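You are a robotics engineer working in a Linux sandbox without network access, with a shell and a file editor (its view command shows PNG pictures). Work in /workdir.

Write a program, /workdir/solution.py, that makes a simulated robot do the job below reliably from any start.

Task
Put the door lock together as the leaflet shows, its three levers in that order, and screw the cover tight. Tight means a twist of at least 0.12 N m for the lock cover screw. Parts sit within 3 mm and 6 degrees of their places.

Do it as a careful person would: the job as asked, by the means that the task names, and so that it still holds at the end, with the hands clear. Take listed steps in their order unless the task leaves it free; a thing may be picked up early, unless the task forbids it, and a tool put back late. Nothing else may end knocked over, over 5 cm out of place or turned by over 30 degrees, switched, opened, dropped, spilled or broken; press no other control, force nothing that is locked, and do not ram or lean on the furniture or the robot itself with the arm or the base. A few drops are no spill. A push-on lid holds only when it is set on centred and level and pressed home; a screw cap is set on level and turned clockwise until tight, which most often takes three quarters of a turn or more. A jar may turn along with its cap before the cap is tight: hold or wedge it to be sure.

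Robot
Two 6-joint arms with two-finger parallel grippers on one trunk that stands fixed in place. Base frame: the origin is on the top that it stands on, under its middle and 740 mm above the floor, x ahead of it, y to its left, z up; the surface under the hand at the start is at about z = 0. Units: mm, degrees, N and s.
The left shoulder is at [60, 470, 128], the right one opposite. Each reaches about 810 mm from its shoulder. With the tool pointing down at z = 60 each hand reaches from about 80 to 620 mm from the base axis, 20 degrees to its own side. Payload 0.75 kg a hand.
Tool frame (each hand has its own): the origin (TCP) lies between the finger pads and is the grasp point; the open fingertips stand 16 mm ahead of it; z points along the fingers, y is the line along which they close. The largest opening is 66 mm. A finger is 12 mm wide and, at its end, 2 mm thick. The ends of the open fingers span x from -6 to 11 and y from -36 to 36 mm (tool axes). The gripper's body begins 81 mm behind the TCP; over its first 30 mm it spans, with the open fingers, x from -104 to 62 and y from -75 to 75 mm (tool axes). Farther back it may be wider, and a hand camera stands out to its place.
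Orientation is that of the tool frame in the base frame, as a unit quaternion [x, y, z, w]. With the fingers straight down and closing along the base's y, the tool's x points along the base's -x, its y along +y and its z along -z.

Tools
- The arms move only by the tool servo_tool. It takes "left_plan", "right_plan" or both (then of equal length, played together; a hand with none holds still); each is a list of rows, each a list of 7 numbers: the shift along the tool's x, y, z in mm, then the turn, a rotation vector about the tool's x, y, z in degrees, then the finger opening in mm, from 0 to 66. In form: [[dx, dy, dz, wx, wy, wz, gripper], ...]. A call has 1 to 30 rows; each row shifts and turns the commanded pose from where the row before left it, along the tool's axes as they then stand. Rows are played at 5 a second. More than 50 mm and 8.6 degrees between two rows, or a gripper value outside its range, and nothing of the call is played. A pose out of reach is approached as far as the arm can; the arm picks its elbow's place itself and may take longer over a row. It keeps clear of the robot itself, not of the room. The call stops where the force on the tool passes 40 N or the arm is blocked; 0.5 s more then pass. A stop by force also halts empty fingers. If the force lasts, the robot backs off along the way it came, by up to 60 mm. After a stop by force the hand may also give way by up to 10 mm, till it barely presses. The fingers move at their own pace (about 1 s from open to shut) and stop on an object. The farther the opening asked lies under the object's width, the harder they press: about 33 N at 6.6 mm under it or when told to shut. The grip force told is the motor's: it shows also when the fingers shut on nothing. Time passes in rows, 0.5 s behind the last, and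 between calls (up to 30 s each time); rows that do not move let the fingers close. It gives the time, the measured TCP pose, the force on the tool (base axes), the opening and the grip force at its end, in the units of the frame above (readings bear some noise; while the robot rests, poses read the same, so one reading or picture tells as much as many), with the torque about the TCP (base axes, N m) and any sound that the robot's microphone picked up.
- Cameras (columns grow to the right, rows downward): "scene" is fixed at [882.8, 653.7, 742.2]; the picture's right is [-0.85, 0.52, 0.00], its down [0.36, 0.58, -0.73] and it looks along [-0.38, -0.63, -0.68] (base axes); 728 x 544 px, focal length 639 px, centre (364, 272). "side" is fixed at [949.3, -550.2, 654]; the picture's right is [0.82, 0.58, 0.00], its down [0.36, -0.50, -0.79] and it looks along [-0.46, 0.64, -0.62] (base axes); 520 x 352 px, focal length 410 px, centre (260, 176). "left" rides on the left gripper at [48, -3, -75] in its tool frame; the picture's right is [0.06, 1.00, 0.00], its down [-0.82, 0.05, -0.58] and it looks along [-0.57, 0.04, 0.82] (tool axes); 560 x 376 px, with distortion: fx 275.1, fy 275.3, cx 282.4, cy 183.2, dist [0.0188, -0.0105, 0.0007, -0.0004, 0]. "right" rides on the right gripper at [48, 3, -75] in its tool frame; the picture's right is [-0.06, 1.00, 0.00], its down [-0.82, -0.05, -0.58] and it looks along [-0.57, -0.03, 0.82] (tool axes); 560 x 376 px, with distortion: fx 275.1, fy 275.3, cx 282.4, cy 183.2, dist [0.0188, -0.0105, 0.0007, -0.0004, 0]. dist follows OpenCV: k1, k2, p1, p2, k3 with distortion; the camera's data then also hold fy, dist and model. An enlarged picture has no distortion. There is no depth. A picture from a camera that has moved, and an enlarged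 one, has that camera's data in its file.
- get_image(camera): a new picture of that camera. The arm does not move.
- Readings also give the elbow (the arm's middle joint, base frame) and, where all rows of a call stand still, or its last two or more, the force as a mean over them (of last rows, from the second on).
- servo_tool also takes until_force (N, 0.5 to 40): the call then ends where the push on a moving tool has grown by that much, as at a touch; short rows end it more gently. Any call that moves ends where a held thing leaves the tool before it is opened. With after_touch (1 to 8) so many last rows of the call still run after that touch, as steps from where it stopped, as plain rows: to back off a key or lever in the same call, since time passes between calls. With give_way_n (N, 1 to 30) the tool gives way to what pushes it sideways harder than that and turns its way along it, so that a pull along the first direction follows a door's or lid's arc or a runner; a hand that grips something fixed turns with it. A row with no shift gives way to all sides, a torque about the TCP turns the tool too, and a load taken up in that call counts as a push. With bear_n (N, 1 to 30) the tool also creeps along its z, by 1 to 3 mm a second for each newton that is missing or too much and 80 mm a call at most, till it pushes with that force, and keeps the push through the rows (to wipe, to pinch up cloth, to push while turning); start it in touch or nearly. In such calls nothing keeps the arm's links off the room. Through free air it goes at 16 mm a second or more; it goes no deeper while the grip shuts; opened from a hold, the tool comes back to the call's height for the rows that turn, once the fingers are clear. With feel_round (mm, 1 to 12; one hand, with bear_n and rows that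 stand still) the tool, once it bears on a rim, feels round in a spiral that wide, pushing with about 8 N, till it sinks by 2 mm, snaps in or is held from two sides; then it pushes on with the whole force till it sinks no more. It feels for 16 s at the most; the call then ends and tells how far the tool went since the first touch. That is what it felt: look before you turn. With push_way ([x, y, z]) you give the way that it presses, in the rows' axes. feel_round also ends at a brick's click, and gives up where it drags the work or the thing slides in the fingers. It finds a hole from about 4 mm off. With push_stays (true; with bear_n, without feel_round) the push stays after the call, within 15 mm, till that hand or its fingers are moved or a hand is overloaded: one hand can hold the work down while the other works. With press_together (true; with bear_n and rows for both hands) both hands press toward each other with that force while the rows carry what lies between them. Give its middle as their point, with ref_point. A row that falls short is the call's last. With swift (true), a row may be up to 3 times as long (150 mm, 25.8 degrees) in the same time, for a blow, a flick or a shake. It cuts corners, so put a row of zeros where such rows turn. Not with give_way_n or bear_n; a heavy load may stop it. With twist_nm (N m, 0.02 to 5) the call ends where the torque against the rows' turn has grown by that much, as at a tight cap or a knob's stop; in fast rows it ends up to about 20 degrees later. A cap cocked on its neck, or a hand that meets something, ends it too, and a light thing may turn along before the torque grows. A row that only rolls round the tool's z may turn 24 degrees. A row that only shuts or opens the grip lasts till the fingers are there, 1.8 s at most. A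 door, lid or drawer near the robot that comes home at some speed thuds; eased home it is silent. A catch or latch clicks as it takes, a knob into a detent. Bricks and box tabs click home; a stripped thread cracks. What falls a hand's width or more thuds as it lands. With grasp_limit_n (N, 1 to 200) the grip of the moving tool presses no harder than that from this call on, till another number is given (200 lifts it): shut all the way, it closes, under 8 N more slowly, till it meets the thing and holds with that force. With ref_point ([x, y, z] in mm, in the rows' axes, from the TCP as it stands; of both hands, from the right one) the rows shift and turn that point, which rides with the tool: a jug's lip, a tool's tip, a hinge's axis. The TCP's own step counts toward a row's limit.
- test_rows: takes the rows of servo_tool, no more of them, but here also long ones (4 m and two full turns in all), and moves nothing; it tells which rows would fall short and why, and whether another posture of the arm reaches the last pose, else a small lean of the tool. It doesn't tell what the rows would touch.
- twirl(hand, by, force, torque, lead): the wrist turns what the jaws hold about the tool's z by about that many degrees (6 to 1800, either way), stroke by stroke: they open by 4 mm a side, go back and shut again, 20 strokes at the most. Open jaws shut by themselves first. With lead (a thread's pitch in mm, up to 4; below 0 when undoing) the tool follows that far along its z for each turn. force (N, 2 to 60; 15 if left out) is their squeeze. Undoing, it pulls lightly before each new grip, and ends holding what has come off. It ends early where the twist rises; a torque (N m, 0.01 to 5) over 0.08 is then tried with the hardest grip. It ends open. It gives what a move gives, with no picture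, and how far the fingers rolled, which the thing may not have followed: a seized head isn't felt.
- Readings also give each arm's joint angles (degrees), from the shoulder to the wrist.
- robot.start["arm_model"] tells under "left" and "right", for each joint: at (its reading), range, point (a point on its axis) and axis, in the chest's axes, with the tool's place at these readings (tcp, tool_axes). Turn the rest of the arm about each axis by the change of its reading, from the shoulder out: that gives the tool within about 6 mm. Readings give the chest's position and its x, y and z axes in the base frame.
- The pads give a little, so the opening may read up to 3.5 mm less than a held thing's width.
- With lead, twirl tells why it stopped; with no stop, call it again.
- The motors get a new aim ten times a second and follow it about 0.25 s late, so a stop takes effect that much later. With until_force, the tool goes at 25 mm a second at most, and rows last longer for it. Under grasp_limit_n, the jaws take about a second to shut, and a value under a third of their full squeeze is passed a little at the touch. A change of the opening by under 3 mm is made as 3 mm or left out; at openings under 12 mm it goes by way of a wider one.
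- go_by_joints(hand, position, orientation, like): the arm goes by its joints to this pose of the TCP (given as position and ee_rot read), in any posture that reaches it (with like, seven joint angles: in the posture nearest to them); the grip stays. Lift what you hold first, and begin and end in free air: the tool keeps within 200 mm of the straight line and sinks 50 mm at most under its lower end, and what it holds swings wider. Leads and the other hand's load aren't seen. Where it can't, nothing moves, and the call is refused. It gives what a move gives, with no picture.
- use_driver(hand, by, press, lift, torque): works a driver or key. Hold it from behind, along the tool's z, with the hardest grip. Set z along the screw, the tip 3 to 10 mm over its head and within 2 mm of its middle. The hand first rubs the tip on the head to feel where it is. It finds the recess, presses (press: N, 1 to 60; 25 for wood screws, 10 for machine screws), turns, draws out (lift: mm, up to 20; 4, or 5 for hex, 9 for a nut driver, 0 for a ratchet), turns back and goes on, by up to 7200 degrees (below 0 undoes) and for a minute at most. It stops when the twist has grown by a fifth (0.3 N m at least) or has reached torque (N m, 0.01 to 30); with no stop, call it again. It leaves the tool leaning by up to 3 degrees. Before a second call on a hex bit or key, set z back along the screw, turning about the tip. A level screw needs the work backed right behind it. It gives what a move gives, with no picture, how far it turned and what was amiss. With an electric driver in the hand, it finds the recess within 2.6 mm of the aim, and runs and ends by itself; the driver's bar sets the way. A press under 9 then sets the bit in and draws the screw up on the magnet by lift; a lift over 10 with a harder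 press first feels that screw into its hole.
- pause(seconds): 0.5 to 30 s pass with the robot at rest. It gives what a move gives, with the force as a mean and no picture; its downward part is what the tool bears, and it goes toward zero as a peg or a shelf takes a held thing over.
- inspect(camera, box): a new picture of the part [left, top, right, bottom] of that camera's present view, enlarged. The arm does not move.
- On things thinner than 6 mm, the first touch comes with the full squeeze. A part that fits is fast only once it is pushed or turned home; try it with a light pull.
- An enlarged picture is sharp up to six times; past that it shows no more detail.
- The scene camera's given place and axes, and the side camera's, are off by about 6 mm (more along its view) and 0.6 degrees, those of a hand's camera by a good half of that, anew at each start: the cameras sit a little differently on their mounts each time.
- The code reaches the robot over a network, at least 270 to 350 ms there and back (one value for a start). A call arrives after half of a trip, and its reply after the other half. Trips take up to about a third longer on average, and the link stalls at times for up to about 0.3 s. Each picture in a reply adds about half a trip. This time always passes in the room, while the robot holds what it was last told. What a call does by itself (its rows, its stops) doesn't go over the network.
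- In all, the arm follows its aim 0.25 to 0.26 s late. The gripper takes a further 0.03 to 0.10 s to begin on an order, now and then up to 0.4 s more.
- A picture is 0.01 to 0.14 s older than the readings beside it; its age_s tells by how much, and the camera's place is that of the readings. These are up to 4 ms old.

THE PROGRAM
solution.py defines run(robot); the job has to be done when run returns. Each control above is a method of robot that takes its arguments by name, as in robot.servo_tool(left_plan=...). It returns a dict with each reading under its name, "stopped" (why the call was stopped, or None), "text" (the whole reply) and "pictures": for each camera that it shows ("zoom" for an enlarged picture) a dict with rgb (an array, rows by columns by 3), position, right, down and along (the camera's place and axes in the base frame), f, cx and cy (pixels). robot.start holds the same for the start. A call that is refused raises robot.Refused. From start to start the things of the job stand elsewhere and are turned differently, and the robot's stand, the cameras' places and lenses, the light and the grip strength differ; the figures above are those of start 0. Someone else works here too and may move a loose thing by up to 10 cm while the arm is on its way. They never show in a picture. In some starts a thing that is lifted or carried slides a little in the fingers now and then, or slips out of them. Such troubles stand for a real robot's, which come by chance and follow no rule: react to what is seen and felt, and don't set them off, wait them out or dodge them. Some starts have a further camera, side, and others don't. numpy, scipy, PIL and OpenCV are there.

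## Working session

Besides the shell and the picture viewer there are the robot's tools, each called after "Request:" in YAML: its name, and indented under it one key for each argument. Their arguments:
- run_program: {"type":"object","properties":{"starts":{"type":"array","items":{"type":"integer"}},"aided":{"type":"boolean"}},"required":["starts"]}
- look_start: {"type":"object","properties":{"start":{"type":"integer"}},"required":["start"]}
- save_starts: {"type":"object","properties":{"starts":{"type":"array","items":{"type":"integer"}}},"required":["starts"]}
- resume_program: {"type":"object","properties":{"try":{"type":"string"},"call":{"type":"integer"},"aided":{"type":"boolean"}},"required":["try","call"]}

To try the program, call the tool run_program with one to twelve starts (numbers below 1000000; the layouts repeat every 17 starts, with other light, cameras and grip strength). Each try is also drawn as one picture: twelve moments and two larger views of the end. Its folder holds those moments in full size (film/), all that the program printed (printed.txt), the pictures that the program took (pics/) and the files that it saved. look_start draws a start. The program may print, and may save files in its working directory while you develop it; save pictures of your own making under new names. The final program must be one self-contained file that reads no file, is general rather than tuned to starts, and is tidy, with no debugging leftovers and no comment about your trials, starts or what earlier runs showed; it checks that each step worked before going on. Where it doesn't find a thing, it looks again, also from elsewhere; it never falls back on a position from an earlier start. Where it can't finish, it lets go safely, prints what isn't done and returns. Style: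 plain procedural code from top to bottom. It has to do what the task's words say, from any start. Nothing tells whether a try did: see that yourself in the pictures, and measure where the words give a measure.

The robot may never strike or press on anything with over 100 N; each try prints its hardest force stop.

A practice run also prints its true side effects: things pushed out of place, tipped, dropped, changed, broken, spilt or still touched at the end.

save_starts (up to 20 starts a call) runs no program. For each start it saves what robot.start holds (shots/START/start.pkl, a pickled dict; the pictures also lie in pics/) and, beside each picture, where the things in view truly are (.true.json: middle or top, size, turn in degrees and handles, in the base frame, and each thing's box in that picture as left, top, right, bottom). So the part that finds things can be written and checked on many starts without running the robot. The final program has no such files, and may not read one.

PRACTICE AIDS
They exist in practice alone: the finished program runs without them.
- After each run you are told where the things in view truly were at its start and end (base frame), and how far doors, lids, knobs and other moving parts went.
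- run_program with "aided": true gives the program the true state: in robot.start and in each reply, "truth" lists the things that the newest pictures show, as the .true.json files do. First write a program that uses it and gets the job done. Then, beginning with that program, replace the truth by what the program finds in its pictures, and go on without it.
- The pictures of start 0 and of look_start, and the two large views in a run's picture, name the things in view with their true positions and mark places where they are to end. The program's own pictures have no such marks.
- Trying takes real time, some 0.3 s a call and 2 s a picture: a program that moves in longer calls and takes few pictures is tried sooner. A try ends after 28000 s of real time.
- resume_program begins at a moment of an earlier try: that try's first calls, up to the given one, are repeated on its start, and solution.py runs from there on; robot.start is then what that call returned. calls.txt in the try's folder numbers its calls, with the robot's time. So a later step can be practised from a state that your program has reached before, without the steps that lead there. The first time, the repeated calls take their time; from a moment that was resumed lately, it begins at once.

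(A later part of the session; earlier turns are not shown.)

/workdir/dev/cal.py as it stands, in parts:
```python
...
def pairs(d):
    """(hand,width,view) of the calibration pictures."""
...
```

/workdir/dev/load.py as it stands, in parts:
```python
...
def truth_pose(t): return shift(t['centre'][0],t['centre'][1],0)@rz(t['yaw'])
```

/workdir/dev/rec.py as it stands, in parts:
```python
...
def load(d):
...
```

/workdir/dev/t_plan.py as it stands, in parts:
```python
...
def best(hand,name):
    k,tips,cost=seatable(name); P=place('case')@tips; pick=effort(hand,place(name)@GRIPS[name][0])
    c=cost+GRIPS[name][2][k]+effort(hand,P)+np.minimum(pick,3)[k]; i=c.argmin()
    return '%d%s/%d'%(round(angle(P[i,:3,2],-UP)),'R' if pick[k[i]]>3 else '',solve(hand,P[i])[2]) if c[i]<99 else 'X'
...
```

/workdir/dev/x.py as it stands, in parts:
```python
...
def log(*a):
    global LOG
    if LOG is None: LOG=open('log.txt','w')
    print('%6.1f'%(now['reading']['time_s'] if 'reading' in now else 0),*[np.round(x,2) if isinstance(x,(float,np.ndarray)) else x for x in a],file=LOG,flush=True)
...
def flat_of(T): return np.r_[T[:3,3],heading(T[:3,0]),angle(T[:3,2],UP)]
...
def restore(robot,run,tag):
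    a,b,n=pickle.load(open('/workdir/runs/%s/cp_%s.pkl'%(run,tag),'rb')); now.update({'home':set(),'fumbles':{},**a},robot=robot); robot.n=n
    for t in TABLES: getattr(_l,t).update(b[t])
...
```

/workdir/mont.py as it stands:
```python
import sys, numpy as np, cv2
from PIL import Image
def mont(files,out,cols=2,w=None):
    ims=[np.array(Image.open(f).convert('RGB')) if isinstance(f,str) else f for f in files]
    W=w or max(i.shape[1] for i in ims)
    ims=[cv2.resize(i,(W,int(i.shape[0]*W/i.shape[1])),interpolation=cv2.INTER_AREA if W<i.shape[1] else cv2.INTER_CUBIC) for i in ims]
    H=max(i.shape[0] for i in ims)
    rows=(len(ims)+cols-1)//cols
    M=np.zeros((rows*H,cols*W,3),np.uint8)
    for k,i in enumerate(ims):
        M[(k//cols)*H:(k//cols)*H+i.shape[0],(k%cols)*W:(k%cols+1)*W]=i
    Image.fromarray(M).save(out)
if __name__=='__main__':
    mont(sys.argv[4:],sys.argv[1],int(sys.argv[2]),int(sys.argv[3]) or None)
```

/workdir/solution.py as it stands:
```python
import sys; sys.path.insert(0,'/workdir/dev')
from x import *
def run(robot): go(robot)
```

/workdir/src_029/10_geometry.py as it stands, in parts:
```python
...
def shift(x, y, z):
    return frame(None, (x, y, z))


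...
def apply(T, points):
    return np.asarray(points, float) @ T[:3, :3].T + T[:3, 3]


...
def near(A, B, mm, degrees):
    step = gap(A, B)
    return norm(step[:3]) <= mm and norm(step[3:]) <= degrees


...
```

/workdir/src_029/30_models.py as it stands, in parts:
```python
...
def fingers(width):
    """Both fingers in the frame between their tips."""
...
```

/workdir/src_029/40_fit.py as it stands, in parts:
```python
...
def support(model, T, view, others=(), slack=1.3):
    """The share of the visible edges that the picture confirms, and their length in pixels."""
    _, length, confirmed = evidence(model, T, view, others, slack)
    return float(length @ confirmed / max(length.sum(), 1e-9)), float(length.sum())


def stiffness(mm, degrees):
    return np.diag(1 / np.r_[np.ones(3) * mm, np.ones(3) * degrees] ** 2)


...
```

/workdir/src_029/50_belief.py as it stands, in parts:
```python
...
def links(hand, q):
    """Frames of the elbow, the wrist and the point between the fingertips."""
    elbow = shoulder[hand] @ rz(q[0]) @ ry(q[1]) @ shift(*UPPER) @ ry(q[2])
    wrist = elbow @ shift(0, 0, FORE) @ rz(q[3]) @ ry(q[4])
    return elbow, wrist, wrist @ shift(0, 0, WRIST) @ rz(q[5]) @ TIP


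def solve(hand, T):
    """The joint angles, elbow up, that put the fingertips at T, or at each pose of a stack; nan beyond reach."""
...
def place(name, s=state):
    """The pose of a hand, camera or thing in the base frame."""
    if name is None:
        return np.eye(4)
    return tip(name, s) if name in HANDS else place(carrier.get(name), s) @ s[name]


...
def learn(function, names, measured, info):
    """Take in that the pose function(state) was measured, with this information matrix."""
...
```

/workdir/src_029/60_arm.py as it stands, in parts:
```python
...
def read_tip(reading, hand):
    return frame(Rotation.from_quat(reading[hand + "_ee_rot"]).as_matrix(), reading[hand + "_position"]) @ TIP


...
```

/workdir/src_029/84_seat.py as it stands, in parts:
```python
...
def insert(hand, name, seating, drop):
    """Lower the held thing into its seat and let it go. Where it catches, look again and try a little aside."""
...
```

```bash
cd /workdir && cat dev/cal.py dev/ed.py; ls runs | tail -30; cat /tmp/t1.py /tmp/t2.py 2>/dev/null | head -80
```

```text
"""Replays the finger calibration of recorded tries offline."""
import sys; sys.path.insert(0,'/workdir/dev')
from load import *
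import load as L
class Replay:
    def __init__(s,d):
        s.L=rec.load(d); s.i=0; s.start=s.L[0][2]
        for p in s.start['pictures'].values(): rec.rgb(p)
    def __getattr__(s,name):
        def call(**k):
            while True:
                s.i+=1; n,kw,r,_=s.L[s.i]
                if n==name: break
            for p in r['pictures'].values(): rec.rgb(p)
            s.kw=kw
            return r
        return call
def pairs(d):
    """(hand,width,view) of the calibration pictures."""
    R=Replay(d); wake(R); out=[]; last=None
    for n,k,r,_ in R.L[1:14]:
        if n=='servo_tool': last=r
        if n=='inspect' and k['camera'] in HANDS and len(out)<4:
            h=k['camera']; v=view_of(rec.rgb(r['pictures']['zoom'])); v['camera']=h
            out.append((h,round(last[h+'_gripper_width']*2)/2,v))
    return out
if __name__=='__main__':
    tiles=[]
    for s in sys.argv[2:]:
        for h,w,v in pairs('/workdir/runs/%s_start%s'%(sys.argv[1],s))[:2]:
            camera=h+' camera'; model=fingers(w); v.update(pose=state[camera],blinds=[])
            grid=itertools.product((-8,-4,0,4,8),(-4,0,4),(-4,4)) if w>60 else [(0,0,0)]
            fits=[fit(model,shift(*st),v,stiffness(6,.5),2 if w>60 else .7,anchor=np.eye(4)) for st in grid]
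            T,info=max(fits,key=lambda it:support(model,it[0],v,slack=2)[0])
            print(s,h,w,gap(np.eye(4),T),support(model,T,v))
            tiles.append(cv2.resize(draw(v,[(model,T)],2),(780,524)))
            if support(model,T,v)[0]>.4: learn(lambda s_:v['pose']@inv(s_[camera]),[camera],T,info)
    Image.fromarray(np.vstack([np.hstack(tiles[i:i+2]) for i in range(0,len(tiles),2)])).save('/workdir/m1.png')
def sub(p,a,b):
    p='/workdir/'+p; s=open(p).read(); assert s.count(a)==1,(p,a,s.count(a)); open(p,'w').write(s.replace(a,b))
def block(p,a,b,new):
    p='/workdir/'+p; s=open(p).read(); i=s.index(a); j=s.index(b,i+1) if b else len(s); open(p,'w').write(s[:i]+new+s[j:])
def fn(p,name,new):
    """Replace a top-level function."""
    import re
    p='/workdir/'+p; s=open(p).read(); i=s.index('def %s('%name); m=re.search(r'\n\n\n+(?=\S)',s[i:]); j=i+m.start() if m else len(s)
    if new.strip(): open(p,'w').write(s[:i]+new.strip('\n')+(s[j:] if m else '\n'))
    else: open(p,'w').write(s[:i]+(s[i+m.end():] if m else ''))
018_start0
019_start0
020_start0
021_start0
022_start0
023_start0
024_start0
025_start0
026_start0
027_start0
028_start0
028_start1
028_start13
028_start2
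028_start3
028_start4
028_start5
028_start6
029_start10
029_start11
029_start12
029_start13
029_start14
029_start15
029_start16
029_start4
029_start5
029_start7
029_start8
029_start9
import sys; sys.path.insert(0,'/workdir/dev')
import x; from x import *
import load as L
x.log=lambda *a: print(*[np.round(v,2) if isinstance(v,(float,np.ndarray)) else v for v in a])
class R: pass
def plan(run,tag,name,hand):
    restore(R(),run,tag); t=time.time()
    print('##',run,name,flat_of(place(name)),'lift %.1f'%lift_of(name))
    spot, plans = free_spot(hand, name), [seat_costs(hand, name)]
    g=best_grip(hand,name,GRIPS[name],plans[0])
    while g['cost']>len(plans)*TOLL+1.5 and len(plans)<4:
        plans.append(detour_costs(hand,name,spot,plans[-1])); g=best_grip(hand,name,GRIPS[name],plans[-1])
    t1=time.time(); best_grip(hand,name,rough_grips(name),0); print('   t %.1f rough %.1f'%(t1-t,time.time()-t1))
plan('028_start4','2','follower','right')
plan('028_start13','2','follower','right')
plan('028_start0','2','follower','right')
for s in (0,3,13):
  for k,n in zip((5,6,7),LEVERS): plan('028_start%d'%s,str(k),n,'right')
for s in (2,3,5,13): plan('028_start%d'%s,'10','first screw','left')
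import sys; sys.path.insert(0,'/workdir/dev')
import x; from x import *
import load as L
x.log=lambda *a: print(*[np.round(v,2) if isinstance(v,(float,np.ndarray)) else v for v in a])
class R: pass
restore(R(),'029_start4','4')
name='dead bolt';hand='right'
for n in things(): print(n,flat_of(place(n)).round(1))
poses,widths,extra=rough_grips(name)
e=effort(hand,place(name)@poses)
print(len(e),np.isfinite(e).sum())
sc=surroundings(name)
for k in np.argsort(extra+e)[:30]:
    T=place(name)@poses[k]
    print(k,'w %.1f'%widths[k],'e %.1f'%e[k],'fits',fits_between(name,poses[k],widths[k]),'room %.1f'%room(gripper(round(widths[k])),T,sc,2.5),T[:3,3].round(1),grip_room(name,poses[k],widths[k],sc))
```

```bash
cd /workdir && cat > /tmp/cal2.py <<'E'
import sys; sys.path.insert(0,'/workdir/dev')
from cal import *
import time
for d in sys.argv[1:]:
    for h,w,v in pairs('/workdir/runs/'+d):
        camera=h+' camera'; model=fingers(w); v.update(pose=state[camera],blinds=[])
        t=time.time()
        grid=itertools.product((-10,-5,0,5,10),(-12,-8,-4,0,4,8,12),(-8,0,8)) if w>60 else [(0,0,0)]
        fits=[fit(model,shift(*st),v,stiffness(6,.5),2 if w>60 else .7,anchor=np.eye(4)) for st in grid]
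        sc=[support(model,it[0],v,slack=2)[0] for it in fits]
        T,info=fits[int(np.argmax(sc))]
        print(d,h,w,gap(np.eye(4),T)[:3].round(1),'%.2f'%support(model,T,v)[0],'n good',sum(near(T,f[0],1.5,2) for f in fits),'t %.1f'%(time.time()-t))
        if support(model,T,v)[0]>.4: learn(lambda s_:v['pose']@inv(s_[camera]),[camera],T,info)
E
python /tmp/cal2.py 029_start15 029_start4 029_start5 029_start7 029_start8 029_start9 029_start10 029_start11 029_start12 029_start13 029_start14 029_start16 028_start0 028_start1 028_start2 028_start3 028_start6
```

```text
029_start15 left 66.0 [-1.6  7.7  2.5] 0.87 n good 8 t 0.9
029_start15 left 30.0 [-0.4 -0.   1. ] 0.81 n good 1 t 0.0
029_start15 right 66.0 [-6.8 -1.   5.1] 0.85 n good 5 t 0.9
029_start15 right 30.0 [-0.3 -0.1  0.5] 0.82 n good 1 t 0.0
029_start4 left 66.0 [-2.5 -1.2  2.4] 0.88 n good 8 t 0.9
029_start4 left 30.0 [-0.3 -0.1  0.6] 0.76 n good 1 t 0.0
029_start4 right 66.0 [-3.6  2.7 -0.4] 0.84 n good 8 t 0.9
029_start4 right 30.0 [-0.2 -0.   0.2] 0.79 n good 1 t 0.0
029_start5 left 66.0 [ 1.3 -0.1 -8.2] 0.84 n good 5 t 0.9
029_start5 left 30.0 [-0.2 -0.1  0.2] 0.79 n good 1 t 0.0
029_start5 right 66.0 [-3.7  2.1  0.1] 0.84 n good 11 t 0.9
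029_start5 right 30.0 [-0.2  0.   0.4] 0.79 n good 1 t 0.0
029_start7 left 66.0 [ 0.5 -0.8 -4.1] 0.91 n good 10 t 0.9
029_start7 left 30.0 [-0.2 -0.1  0.5] 0.80 n good 1 t 0.0
029_start7 right 66.0 [-5.4 -1.9  6.1] 0.88 n good 4 t 0.9
029_start7 right 30.0 [-0.3 -0.   0.5] 0.83 n good 1 t 0.0
029_start8 left 66.0 [ 0.9 -0.3 -1.1] 0.87 n good 12 t 0.9
029_start8 left 30.0 [-0.2 -0.   0.5] 0.79 n good 1 t 0.0
029_start8 right 66.0 [-0.3 -0.4  0.8] 0.82 n good 10 t 0.9
029_start8 right 30.0 [-0.2 -0.1  0.3] 0.85 n good 1 t 0.0
029_start9 left 66.0 [ 2.7 -2.4 -5.1] 0.91 n good 15 t 0.9
029_start9 left 30.0 [-0.3 -0.1  0.8] 0.70 n good 1 t 0.0
029_start9 right 66.0 [0.8 3.6 1.1] 0.87 n good 13 t 0.9
029_start9 right 30.0 [-0.2 -0.   0.3] 0.81 n good 1 t 0.0
029_start10 left 66.0 [ 1.  -1.9 -6. ] 0.84 n good 11 t 0.9
029_start10 left 30.0 [-0.2 -0.1  0.6] 0.72 n good 1 t 0.0
029_start10 right 66.0 [0.5 3.7 0. ] 0.80 n good 15 t 0.9
029_start10 right 30.0 [-0.1 -0.   0.3] 0.85 n good 1 t 0.0
029_start11 left 66.0 [-2.  -1.4 -0.9] 0.87 n good 8 t 0.9
029_start11 left 30.0 [-0.2 -0.   0.5] 0.79 n good 1 t 0.0
029_start11 right 66.0 [ 1.7 -3.1 -3.5] 0.87 n good 19 t 0.9
029_start11 right 30.0 [-0.2 -0.   0.4] 0.72 n good 1 t 0.0
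029_start12 left 66.0 [-2.5  3.3  0.3] 0.85 n good 14 t 0.9
029_start12 left 30.0 [-0.2 -0.   0.3] 0.79 n good 1 t 0.0
029_start12 right 66.0 [ 5.2 -1.3 -9.2] 0.91 n good 10 t 0.9
029_start12 right 30.0 [-0.1 -0.   0.2] 0.83 n good 1 t 0.0
029_start13 left 66.0 [ 7.7 -1.9 -7.5] 0.96 n good 12 t 0.9
029_start13 left 30.0 [-0.2 -0.1  0.5] 0.84 n good 1 t 0.0
029_start13 right 66.0 [2.1 1.4 0.7] 0.85 n good 10 t 0.9
029_start13 right 30.0 [-0.2 -0.   0.4] 0.84 n good 1 t 0.0
029_start14 left 66.0 [-6.4 -1.   5.2] 0.75 n good 5 t 0.9
029_start14 left 30.0 [-0.2 -0.   0.4] 0.78 n good 1 t 0.0
029_start14 right 66.0 [-4.8 -0.3  1.9] 0.86 n good 10 t 0.9
029_start14 right 30.0 [-0.3 -0.1  0.5] 0.86 n good 1 t 0.0
029_start16 left 66.0 [-0.9  0.2  8.5] 0.91 n good 2 t 0.9
029_start16 left 30.0 [-0.2 -0.   0.7] 0.80 n good 1 t 0.0
029_start16 right 66.0 [ 0.3  0.3 -3.1] 0.91 n good 12 t 0.9
029_start16 right 30.0 [-0.2 -0.   0.3] 0.83 n good 1 t 0.0
028_start0 left 66.0 [-4.1 -0.2 -0.1] 0.79 n good 10 t 0.9
028_start0 left 30.0 [-0.2 -0.1  0.6] 0.77 n good 1 t 0.0
028_start0 right 66.0 [ 1.  -3.4  1. ] 0.89 n good 11 t 0.9
028_start0 right 30.0 [-0.2 -0.   0.4] 0.84 n good 1 t 0.0
028_start1 left 66.0 [0.8 2.1 2.5] 0.91 n good 12 t 0.9
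028_start1 left 30.0 [-0.3 -0.   0.7] 0.82 n good 1 t 0.0
028_start1 right 66.0 [-1.1 -0.  -2.7] 0.82 n good 8 t 0.9
028_start1 right 30.0 [-0.2 -0.   0.2] 0.87 n good 1 t 0.0
028_start2 left 66.0 [-0.  -1.2 -3.7] 0.92 n good 10 t 0.9
028_start2 left 30.0 [-0.2 -0.1  0.4] 0.82 n good 1 t 0.0
028_start2 right 66.0 [ 2.2  1.9 -2.9] 0.78 n good 13 t 0.9
028_start2 right 30.0 [-0.1  0.   0.5] 0.73 n good 1 t 0.0
028_start3 left 66.0 [ 3.1 -1.4 -1.5] 0.91 n good 10 t 0.9
028_start3 left 30.0 [-0.1 -0.1  0.4] 0.80 n good 1 t 0.0
028_start3 right 66.0 [-5.   0.5  6.1] 0.84 n good 2 t 0.9
028_start3 right 30.0 [-0.2  0.   0.6] 0.78 n good 1 t 0.0
028_start6 left 66.0 [-2.4  2.1  0.7] 0.89 n good 8 t 0.9
028_start6 left 30.0 [-0.3 -0.1  0.8] 0.76 n good 1 t 0.0
028_start6 right 66.0 [ 1.8 -0.3 -4.4] 0.89 n good 15 t 0.9
028_start6 right 30.0 [-0.1 -0.   0.3] 0.86 n good 1 t 0.0
```

```bash
cd /workdir && cat dev/load.py dev/rec.py | head -120; cat dev/tr.py dev/calls.py
```

```text
"""Development only: runs the source pieces in one namespace."""
import glob,sys
sys.path.insert(0,'/workdir/dev'); sys.path.insert(0,'/workdir')
for _f in sorted(glob.glob('/workdir/src/*.py')): exec(compile(open(_f).read(),_f,'exec'))
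from PIL import Image
from mont import mont
import rec
np.set_printoptions(precision=2,suppress=True,linewidth=170)
def draw(view,items,k=1,others=(),im=None,crop=None):
    im=cv2.resize(view['rgb'],None,fx=k,fy=k,interpolation=cv2.INTER_CUBIC) if im is None else im
    allp=[]
    for n,(m,T) in enumerate(items):
        s=showing(m,T,view,others); px=(project(view,apply(T,m['points'][s]))+.5)*k-.5; allp.append(px)
        for p in px: cv2.circle(im,(int(p[0]*16),int(p[1]*16)),10,[(255,0,0),(0,255,0),(0,255,255),(255,0,255)][n%4],-1,cv2.LINE_AA,4)
    if crop and len(np.vstack(allp)):
        p=np.vstack(allp); c=(p.min(0)+p.max(0))/2; s=max((p.max(0)-p.min(0))*[1,1.33])/2+crop
        im=cv2.getRectSubPix(im,(int(2*s),int(1.5*s)),tuple(map(float,c)))
    return im
def ortho(view,T,z,xr,yr,k,grid=10):
    xs=np.arange(xr[0],xr[1],1/k); ys=np.arange(yr[1],yr[0],-1/k); X,Y=np.meshgrid(xs,ys)
    px=project(view,apply(T,np.stack([X,Y,0*X+z],-1))).astype(np.float32)
    im=cv2.remap(view['rgb'],px[...,0],px[...,1],cv2.INTER_CUBIC)
    im=(255*(im/255.)**.7).astype(np.uint8)
    for x in np.arange(np.ceil(xr[0]/grid)*grid,xr[1],grid):
        cv2.putText(im,'%d'%x,(int((x-xr[0])*k)-8,12),0,.4,(255,0,0),1)
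        for y in np.arange(np.ceil(yr[0]/grid)*grid,yr[1],grid):
            cv2.drawMarker(im,(int(round((x-xr[0])*k)),int(round((yr[1]-y)*k))),(255,0,0),0,5,1)
    for y in np.arange(np.ceil(yr[0]/grid)*grid,yr[1],grid): cv2.putText(im,'%d'%y,(0,int((yr[1]-y)*k)+4),0,.4,(255,0,0),1)
    return im
def truth_pose(t): return shift(t['centre'][0],t['centre'][1],0)@rz(t['yaw'])
"""Development only: records all calls of a try, and loads them again with their pictures."""
import pickle,glob,os,time
import numpy as np
class Rec:
    def __init__(s,robot):
        s._r=robot; s.start=robot.start; s.Refused=robot.Refused; s._f=open('log.pkl','wb'); s._put('start',{},robot.start); s.tag=None; s.n=0
    def _put(s,name,k,r):
        r=dict(r); r['pictures']={c:{a:b for a,b in p.items() if a!='rgb'} for c,p in r.get('pictures',{}).items()}
        pickle.dump((name,k,r,getattr(s,'tag',None) if name!='start' else None),s._f); s._f.flush()
    def __getattr__(s,name):
        if name.startswith('_'): raise AttributeError(name)
        def call(**k):
            s.n+=1; r=getattr(s._r,name)(**k); s._put(name,k,r); return r
        return call
def load(d):
    L=[]
    with open(d+'/log.pkl','rb') as f:
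        while True:
            try: L.append(pickle.load(f))
            except (EOFError,pickle.UnpicklingError): break
    files=sorted(glob.glob(d+'/pics/*.png'),key=lambda f:int(os.path.basename(f).split('_')[0]))
    for n,k,r,t in L:
        for c,p in r['pictures'].items():
            f=[x for x in files if x.endswith('_'+c+'.png')]
            if f: p['file']=f[0]; files.remove(f[0])
    return L
def rgb(p):
    from PIL import Image
    if 'rgb' not in p: p['rgb']=np.array(Image.open(p['file']).convert('RGB'))
    return p
"""tr.py RUN t0 t1 word : true poses of a thing over time, also relative to the case."""
import sys; sys.path.insert(0,'/workdir/dev')
import pickle,numpy as np
np.set_printoptions(precision=1,suppress=True)
f=open('/workdir/runs/%s/log.pkl'%sys.argv[1],'rb'); t0,t1=float(sys.argv[2]),float(sys.argv[3]); last={}; case=None; n=-1
while True:
    try: name,k,r,tag=pickle.load(f); n+=1
    except Exception: break
    tr=r.get('truth',[]); t=r.get('time_s',None)
    if t is not None: now=t
    for x in tr:
        if x['name']=='rim lock case': case=x
    if not t0<=now<=t1: continue
    out=[]
    for x in tr:
        if any(w in x['name'] for w in sys.argv[4].split(',')):
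            a=np.radians(case['yaw']); d=np.array(x['centre'],float)-np.r_[case['centre'][:2],0]
            out.append('%s %s y%d t%d rel %s'%(x['name'][-9:],[int(v) for v in x['centre']],x['yaw'],x['tilt'],np.array([d[0]*np.cos(a)+d[1]*np.sin(a),-d[0]*np.sin(a)+d[1]*np.cos(a)])))
    out=' | '.join(out)
    if out and out!=last.get(0): print(n,'%.0f'%now,out); last[0]=out
"""calls.py RUN t0 t1 hand: readings of each call."""
import sys,pickle,numpy as np
np.set_printoptions(precision=1,suppress=True)
f=open('/workdir/runs/%s/log.pkl'%sys.argv[1],'rb'); t0,t1=float(sys.argv[2]),float(sys.argv[3]); h=sys.argv[4]; n=-1
while True:
    try: name,k,r,tag=pickle.load(f); n+=1
    except Exception: break
    t=r.get('time_s')
    if t is not None and t0<=t<=t1 and h+'_position' in r:
        p=k.get(h+'_plan',[])
        print(n,t,name[:5],len(p),p and p[-1][-1],r[h+'_position'],'F',r[h+'_contact_force'],'w',r[h+'_gripper_width'],r[h+'_grasp_force'],r.get('stopped') or '')
```

```bash
cd /workdir && sed -i "s#glob.glob('/workdir/src/\*.py')#glob.glob('/workdir/'+os.environ.get('SRC','src')+'/*.py')#; s#^import glob,sys#import glob,sys,os#" dev/load.py && cat > /tmp/lf.py <<'E'
import sys; sys.path.insert(0,'/workdir/dev')
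import x; from x import *
import load as L
class R: pass
def gapto(T,pts):
    p=apply(inv(T),pts); x,y,z=p.T
    a=np.array([-96,0.]); b=np.array([53.5,265]); P=np.c_[y,z]
    t=np.clip((P-a)@(b-a)/((b-a)@(b-a)),0,1); d=norm(P-a-t[:,None]*(b-a),axis=1)
    pl=MODELS['leaflet']['solids'][0]; ins=(np.c_[0*x,y,z]@pl[:,:3].T+pl[:,3]).max(1)<0
    return np.hypot((np.abs(x)-210).clip(0),d*~ins)
for d in sorted(glob.glob('/workdir/runs/02[89]_*')):
    run=os.path.basename(d)
    try: restore(R(),run,'1')
    except Exception as e: print(run,e); continue
    f=open(d+'/log.pkl','rb'); T0=None; best={}
    while True:
        try: name,k,r,tag=pickle.load(f)
        except Exception: break
        for t in r.get('truth',[]):
            if 'leaflet' in t['name'] and T0 is None: T0=truth_pose(t); tl=t
        if 'left_position' in r and T0 is not None:
            for h in HANDS:
                q=solve(h,read_tip(r,h))
                if np.isnan(q).any(): continue
                el,wr,tp=links(h,q); corner=(shoulder[h]@rz(q[0])@ry(q[1])@shift(0,0,300))[:3,3]
                g=(gapto(T0,np.linspace(shoulder[h][:3,3],corner,20)).min(),gapto(T0,np.linspace(corner,el[:3,3],5)).min(),gapto(T0,np.linspace(el[:3,3],wr[:3,3],20)).min(),gapto(T0,np.linspace(shoulder[h][:3,3],el[:3,3],20)).min())
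                if h not in best or min(g)<min(best[h][0]): best[h]=(g,r['time_s'],q)
    print(run,'true',tl['centre'],tl['yaw'],'bel',flat_of(place('leaflet'))[[0,1,3]].round() if 'leaflet' in state else None,*[(h,np.round(best[h][0]).tolist(),best[h][1]) for h in HANDS])
E
python /tmp/lf.py
```

```text
028_start0 true [179.0, 97.0, 133.0] 91.0 bel [183.  98.  91.] ('left', [108.0, 128.0, 128.0, 81.0], 88.0) ('right', [196.0, 158.0, 125.0, 158.0], 368.3)
028_start1 true [200.0, 57.0, 133.0] 92.0 bel [192.  58.  93.] ('left', [116.0, 97.0, 97.0, 77.0], 0.0) ('right', [162.0, 114.0, 83.0, 114.0], 296.1)
028_start13 true [163.0, -50.0, 133.0] 90.0 bel [204. -32.  87.] ('left', [156.0, 125.0, 115.0, 125.0], 734.5) ('right', [75.0, 87.0, 87.0, 55.0], 517.7)
028_start2 true [177.0, 69.0, 133.0] 85.0 bel [171.  67.  85.] ('left', [88.0, 72.0, 51.0, 41.0], 1112.5) ('right', [195.0, 150.0, 109.0, 150.0], 847.0)
028_start3 true [180.0, -93.0, 133.0] 92.0 bel [ 162. -136.   88.] ('left', [207.0, 163.0, 111.0, 163.0], 1388.8) ('right', [51.0, 80.0, 80.0, 28.0], 237.9)
028_start4 true [171.0, -81.0, 133.0] 87.0 bel [167. -83.  88.] ('left', [285.0, 244.0, 204.0, 243.0], 0.0) ('right', [74.0, 109.0, 109.0, 57.0], 143.7)
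028_start5 true [159.0, 65.0, 133.0] 91.0 bel [172.  63.  92.] ('left', [92.0, 97.0, 97.0, 64.0], 179.4) ('right', [164.0, 126.0, 108.0, 126.0], 400.9)
028_start6 true [192.0, 141.0, 133.0] 93.0 bel [181. 142.  94.] ('left', [61.0, 120.0, 120.0, 42.0], 68.0) ('right', [199.0, 159.0, 80.0, 159.0], 135.2)
029_start10 true [200.0, 142.0, 133.0] 89.0 bel [191. 139.  88.] ('left', [21.0, 85.0, 85.0, 0.0], 1064.0) ('right', [213.0, 176.0, 109.0, 176.0], 1013.3)
029_start11 true [196.0, -62.0, 133.0] 92.0 bel [186. -67.  92.] ('left', [272.0, 228.0, 106.0, 226.0], 736.2) ('right', [44.0, 60.0, 60.0, 25.0], 457.7)
029_start12 true [179.0, 10.0, 133.0] 90.0 bel [172.  19.  89.] ('left', [110.0, 79.0, 79.0, 76.0], 1114.8) ('right', [202.0, 160.0, 84.0, 156.0], 416.8)
029_start13 true [163.0, -50.0, 133.0] 90.0 bel [205. -33.  87.] ('left', [161.0, 128.0, 115.0, 128.0], 995.6) ('right', [89.0, 98.0, 98.0, 69.0], 666.3)
029_start14 true [179.0, 39.0, 133.0] 96.0 bel [170.  43.  95.] ('left', [85.0, 77.0, 77.0, 59.0], 1031.0) ('right', [106.0, 69.0, 59.0, 69.0], 520.0)
029_start15 true [199.0, 60.0, 133.0] 86.0 bel [204.  57.  85.] ('left', [86.0, 72.0, 72.0, 50.0], 1944.6) ('right', [159.0, 125.0, 109.0, 125.0], 214.8)
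029_start16 true [177.0, 83.0, 133.0] 89.0 bel [189.  85.  89.] ('left', [74.0, 92.0, 92.0, 49.0], 913.0) ('right', [216.0, 177.0, 148.0, 177.0], 220.3)
029_start4 true [171.0, -81.0, 133.0] 87.0 bel [167. -83.  88.] ('left', [285.0, 244.0, 204.0, 243.0], 0.0) ('right', [74.0, 106.0, 106.0, 56.0], 158.2)
029_start5 true [159.0, 65.0, 133.0] 91.0 bel [173.  64.  92.] ('left', [69.0, 90.0, 90.0, 49.0], 1072.7) ('right', [144.0, 111.0, 98.0, 111.0], 395.0)
029_start7 true [181.0, 124.0, 133.0] 86.0 bel [176. 125.  86.] ('left', [84.0, 119.0, 119.0, 55.0], 79.0) ('right', [227.0, 194.0, 157.0, 194.0], 558.4)
029_start8 true [198.0, 134.0, 133.0] 99.0 bel [196. 129.  98.] ('left', [41.0, 98.0, 98.0, 24.0], 144.3) ('right', [280.0, 224.0, 86.0, 224.0], 499.9)
029_start9 true [192.0, 66.0, 133.0] 84.0 bel [173.  53.  86.] ('left', [94.0, 73.0, 69.0, 47.0], 631.9) ('right', [327.0, 303.0, 145.0, 291.0], 1140.3)
```

```bash
cd /workdir && python dev/calls.py 029_start11 375 392 right | tail -12; python dev/tr.py 029_start11 0 2000 leaflet | head; python dev/tr.py 029_start10 0 2000 leaflet | head -5; ls runs/029_start11/film | head -20; grep -h -i leaflet shots/11/pics/*scene*.true.json | head -5; python - <<'E'
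import json,glob
for f in glob.glob('/workdir/shots/11/pics/*scene*.true.json'):
    d=json.load(open(f))
    for t in (d if isinstance(d,list) else d.get('things',d)):
        if 'leaflet' in str(t): print(t)
E
```

```text
263 375.1 servo 2 25.0 [405.7, -372.1, 17.0] F [1.1, 0.4, 1.3] w 24.9 0.0 
264 376.5 servo 1 0.0 [405.6, -372.2, 16.7] F [0.7, 1.2, 4.4] w 9.0 23.6 
265 378.6 servo 6 0.0 [405.6, -371.8, 52.5] F [-0.1, 0.7, -2.9] w 9.0 23.9 
267 384.9 servo 22 0.0 [443.0, -0.6, 93.2] F [1.6, 3.2, -1.7] w 9.0 23.9 stopped in row 22 (right hand): the arm was blocked; the commanded pose is now the measured one
268 386.2 servo 2 0.0 [443.5, -0.9, 94.2] F [2.5, 3.9, -0.7] w 9.0 24.3 
0 0 k leaflet [196, -62, 133] y92 t0 rel [  51.1 -240.2]
119 166 k leaflet [196, -62, 133] y92 t0 rel [  12.9 -245.2]
121 170 k leaflet [196, -62, 133] y92 t0 rel [ -35.5 -243.5]
123 172 k leaflet [196, -62, 133] y92 t0 rel [ -88.9 -230.2]
124 172 k leaflet [196, -62, 133] y92 t0 rel [ -93.6 -227.9]
125 176 k leaflet [196, -62, 133] y92 t0 rel [-149.1 -198.2]
126 176 k leaflet [196, -62, 133] y92 t0 rel [-152.2 -194.2]
127 179 k leaflet [196, -62, 133] y92 t0 rel [-191.8 -157.1]
128 179 k leaflet [196, -62, 133] y92 t0 rel [-197.8 -148.4]
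129 181 k leaflet [196, -62, 133] y92 t0 rel [-204.8 -121.1]
0 0 k leaflet [200, 142, 133] y89 t0 rel [-305.5 -116.7]
90 139 k leaflet [200, 142, 133] y89 t0 rel [-247.1   96.9]
92 142 k leaflet [200, 142, 133] y89 t0 rel [-225.   127.9]
94 144 k leaflet [200, 142, 133] y89 t0 rel [-213.4  144.9]
96 146 k leaflet [200, 142, 133] y89 t0 rel [-210.   149.7]
00_0s.png
01_74s.png
02_214s.png
03_415s.png
04_734s.png
05_1111s.png
06_1522s.png
07_2308s.png
08_2692s.png
09_3144s.png
10_3862s.png
11_4474s.png
{"time_s": 0.0, "things": [{"name": "rim lock case", "centre": [422.0, 34.0, 25.0], "size": [190.0, 140.0, 50.0], "yaw": -79.0, "tilt": 0, "foot_top_z": [0.0, 50.0], "box": [407, 259, 550, 380]}, {"name": "latch bolt", "centre": [379.0, -313.0, 16.0], "size": [108.0, 26.0, 13.0], "yaw": 0.0, "tilt": 0, "foot_top_z": [9.0, 22.0], "box": [405, 173, 463, 189]}, {"name": "latch spring", "centre": [610.0, -134.0, 14.0], "size": [28.0, 10.0, 10.0], "yaw": 73.0, "tilt": 0, "foot_top_z": [9.0, 19.0], "box": [330, 254, 337, 269]}, {"name": "spindle follower", "centre": [466.0, -146.0, 17.0], "size": [32.0, 16.0, 15.0], "yaw": -25.0, "tilt": 0, "foot_top_z": [9.0, 24.0], "box": [405, 236, 424, 249]}, {"name": "dead bolt", "centre": [606.0, -189.0, 17.0], "size": [116.0, 22.0, 15.0], "yaw": 1.0, "tilt": 0, "foot_top_z": [9.0, 24.0], "box": [295, 228, 363, 252]}, {"name": "brass lock lever", "centre": [535.0, -270.0, 19.0], "size": [66.0, 20.0, 3.0], "yaw": 87.0, "tilt": 0, "foot_top_z": [17.0, 20.0], "box": [351, 192, 366, 216]}, {"name": "blued lock lever", "centre": [490.0, -268.0, 19.0], "size": [66.0, 20.0, 3.0], "yaw": 87.0, "tilt": 0, "foot_top_z": [17.0, 20.0], "box": [375, 189, 391, 213]}, {"name": "copper lock lever", "centre": [580.0, -272.0, 19.0], "size": [66.0, 20.0, 3.0],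 "yaw": 87.0, "tilt": 0, "foot_top_z": [17.0, 20.0], "box": [327, 195, 341, 219]}, {"name": "lock cover", "centre": [540.0, 252.0, 23.0], "size": [146.0, 94.0, 14.0], "yaw": -153.0, "tilt": 5, "foot_top_z": [9.0, 36.0], "box": [378, 397, 511, 519]}, {"name": "lock cover screw", "centre": [418.0, 189.0, 13.0], "size": [9.0, 9.0, 14.0], "yaw": -112.0, "tilt": 75, "foot_top_z": [5.0, 20.0], "box": [510, 394, 520, 402]}, {"name": "lock cover screw", "centre": [425.0, 325.0, 13.0], "size": [9.0, 9.0, 14.0], "yaw": 85.0, "tilt": 75, "foot_top_z": [5.0, 20.0], "box": [549, 483, 559, 495]}, {"name": "short screwdriver", "centre": [380.0, 339.0, 57.0], "size": [95.0, 36.0, 33.0], "yaw": -84.0, "tilt": 83, "foot_top_z": [8.0, 107.0], "handles": [[380.0, 343.0, 83.0]], "box": [590, 444, 629, 488]}, {"name": "lock leaflet", "centre": [196.0, -62.0, 133.0], "size": [420.0, 193.0, 265.0], "yaw": 92.0, "tilt": 0, "foot_top_z": [0.0, 265.0], "box": [482, 51, 728, 363]}, {"name": "lock cover board", "centre": [455.0, 284.0, 23.0], "size": [210.0, 270.0, 45.0], "yaw": 91.0, "tilt": 0, "foot_top_z": [0.0, 45.0], "box": [391, 380, 658, 544]}]}
{'name': 'lock leaflet', 'centre': [196.0, -62.0, 133.0], 'size': [420.0, 193.0, 265.0], 'yaw': 92.0, 'tilt': 0, 'foot_top_z': [0.0, 265.0], 'box': [482, 51, 728, 363]}
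```

View /workdir/start0/pics/000_side.png

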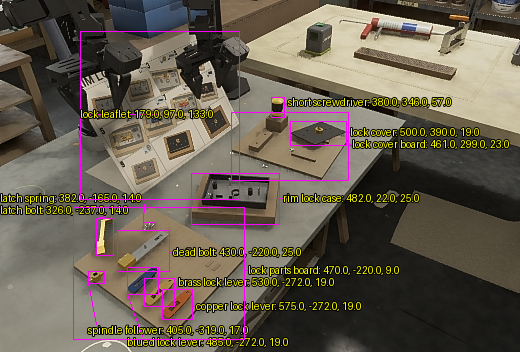

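```bash
cd /workdir && cat > /tmp/lf2.py <<'E'
import sys; sys.path.insert(0,'/workdir/dev')
import x; from x import *
exec(open('/tmp/lf.py').read().split('class R: pass')[1].split('for d in sorted')[0])
class R: pass
for run,t0,t1,h in (('029_start11',384,388,'right'),('029_start11',400,600,'right'),('029_start10',1000,1200,'left'),('029_start8',130,160,'left'),('028_start3',200,600,'right'),('028_start2',1000,1200,'left')):
    restore(R(),run,'1'); f=open('/workdir/runs/'+run+'/log.pkl','rb'); T=None; rows=[]; tl=None
    while True:
        try: name,k,r,tag=pickle.load(f)
        except Exception: break
        for t in r.get('truth',[]):
            if 'leaflet' in t['name']:
                if tl and (tl['centre']!=t['centre']): print('   moved',run,r.get('time_s'),t['centre'],t['yaw'])
                T=truth_pose(t); tl=t
        if 'left_position' in r and t0<=r['time_s']<=t1:
            q=solve(h,read_tip(r,h))
            if np.isnan(q).any(): continue
            q=q+state[h][:6]
            el,wr,tp=links(h,q); corner=(shoulder[h]@rz(q[0])@ry(q[1])@shift(0,0,300))[:3,3]
            loc=lambda p: apply(inv(T),p).round()
            g=(gapto(T,np.linspace(shoulder[h][:3,3],corner,40)).min(),gapto(T,el[None,:3,3]).min(),gapto(T,np.linspace(el[:3,3],wr[:3,3],20)).min(),gapto(T,np.linspace(shoulder[h][:3,3],el[:3,3],40)).min())
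            rows.append((np.round(g).tolist(),r['time_s'],q.round().tolist(),'corner',loc(corner),'elbow',loc(el[:3,3]),'sh',loc(shoulder[h][:3,3])))
    print(run)
    for i in (0,1):
        if rows: print('  ',min(rows,key=lambda r:r[0][i]))
E
python /tmp/lf2.py 2>&1 | awk '!/moved/ || !s[$2]++'
```

```text
   moved 029_start11 384.9 [174.0, -62.0, 133.0] 91.0
029_start11
   ([65.0, 83.0, 83.0, 46.0], 384.9, [56.0, 49.0, 40.0, -14.0, 79.0, -128.0], 'corner', array([-223.,  -10.,  326.]), 'elbow', array([-190.,  -33.,  281.]), 'sh', array([-406.,  121.,  128.]))
   ([65.0, 83.0, 83.0, 46.0], 384.9, [56.0, 49.0, 40.0, -14.0, 79.0, -128.0], 'corner', array([-223.,  -10.,  326.]), 'elbow', array([-190.,  -33.,  281.]), 'sh', array([-406.,  121.,  128.]))
029_start11
   ([54.0, 76.0, 76.0, 36.0], 456.0, [56.0, 55.0, 28.0, -13.0, 87.0, -131.0], 'corner', array([-207.,  -20.,  302.]), 'elbow', array([-178.,  -40.,  253.]), 'sh', array([-406.,  121.,  128.]))
   ([54.0, 75.0, 75.0, 35.0], 457.7, [56.0, 55.0, 27.0, -13.0, 87.0, -131.0], 'corner', array([-205.,  -21.,  299.]), 'elbow', array([-177.,  -41.,  250.]), 'sh', array([-406.,  121.,  128.]))
   moved 029_start10 1059.1 [202.0, 135.0, 133.0] 89.0
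029_start10
   ([24.0, 79.0, 79.0, 3.0], 1059.1, [-51.0, 42.0, 54.0, -1.0, 95.0, 0.0], 'corner', array([179.,  17., 351.]), 'elbow', array([146., -12., 310.]), 'sh', array([332., 148., 128.]))
   ([39.0, 78.0, 78.0, 1.0], 1194.9, [-53.0, 38.0, 65.0, -0.0, 78.0, 155.0], 'corner', array([187.,  35., 365.]), 'elbow', array([150.,   7., 328.]), 'sh', array([333., 148., 128.]))
029_start8
   ([37.0, 93.0, 93.0, 20.0], 142.3, [-53.0, 44.0, 56.0, 9.0, 74.0, 117.0], 'corner', array([168., -14., 342.]), 'elbow', array([130., -34., 300.]), 'sh', array([353.,  84., 128.]))
   ([37.0, 93.0, 93.0, 20.0], 142.3, [-53.0, 44.0, 56.0, 9.0, 74.0, 117.0], 'corner', array([168., -14., 342.]), 'elbow', array([130., -34., 300.]), 'sh', array([353.,  84., 128.]))
   moved 028_start3 183.9 [179.0, -93.0, 133.0] 92.0
028_start3
   ([53.0, 82.0, 82.0, 30.0], 237.9, [55.0, 42.0, 59.0, 0.0, 80.0, -114.0], 'corner', array([-212.,   11.,  351.]), 'elbow', array([-176.,  -15.,  310.]), 'sh', array([-373.,  132.,  128.]))
   ([53.0, 82.0, 82.0, 30.0], 237.9, [55.0, 42.0, 59.0, 0.0, 80.0, -114.0], 'corner', array([-212.,   11.,  351.]), 'elbow', array([-176.,  -15.,  310.]), 'sh', array([-373.,  132.,  128.]))
028_start2
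   ([84.0, 91.0, 91.0, 60.0], 1172.1, [-49.0, 41.0, 57.0, 7.0, 100.0, -158.0], 'corner', array([253.,  11., 355.]), 'elbow', array([221., -21., 316.]), 'sh', array([389., 152., 128.]))
   ([89.0, 74.0, 54.0, 43.0], 1111.3, [-69.0, 35.0, 77.0, 33.0, 61.0, -85.0], 'corner', array([234.,  76., 374.]), 'elbow', array([190.,  54., 339.]), 'sh', array([389., 152., 128.]))
```

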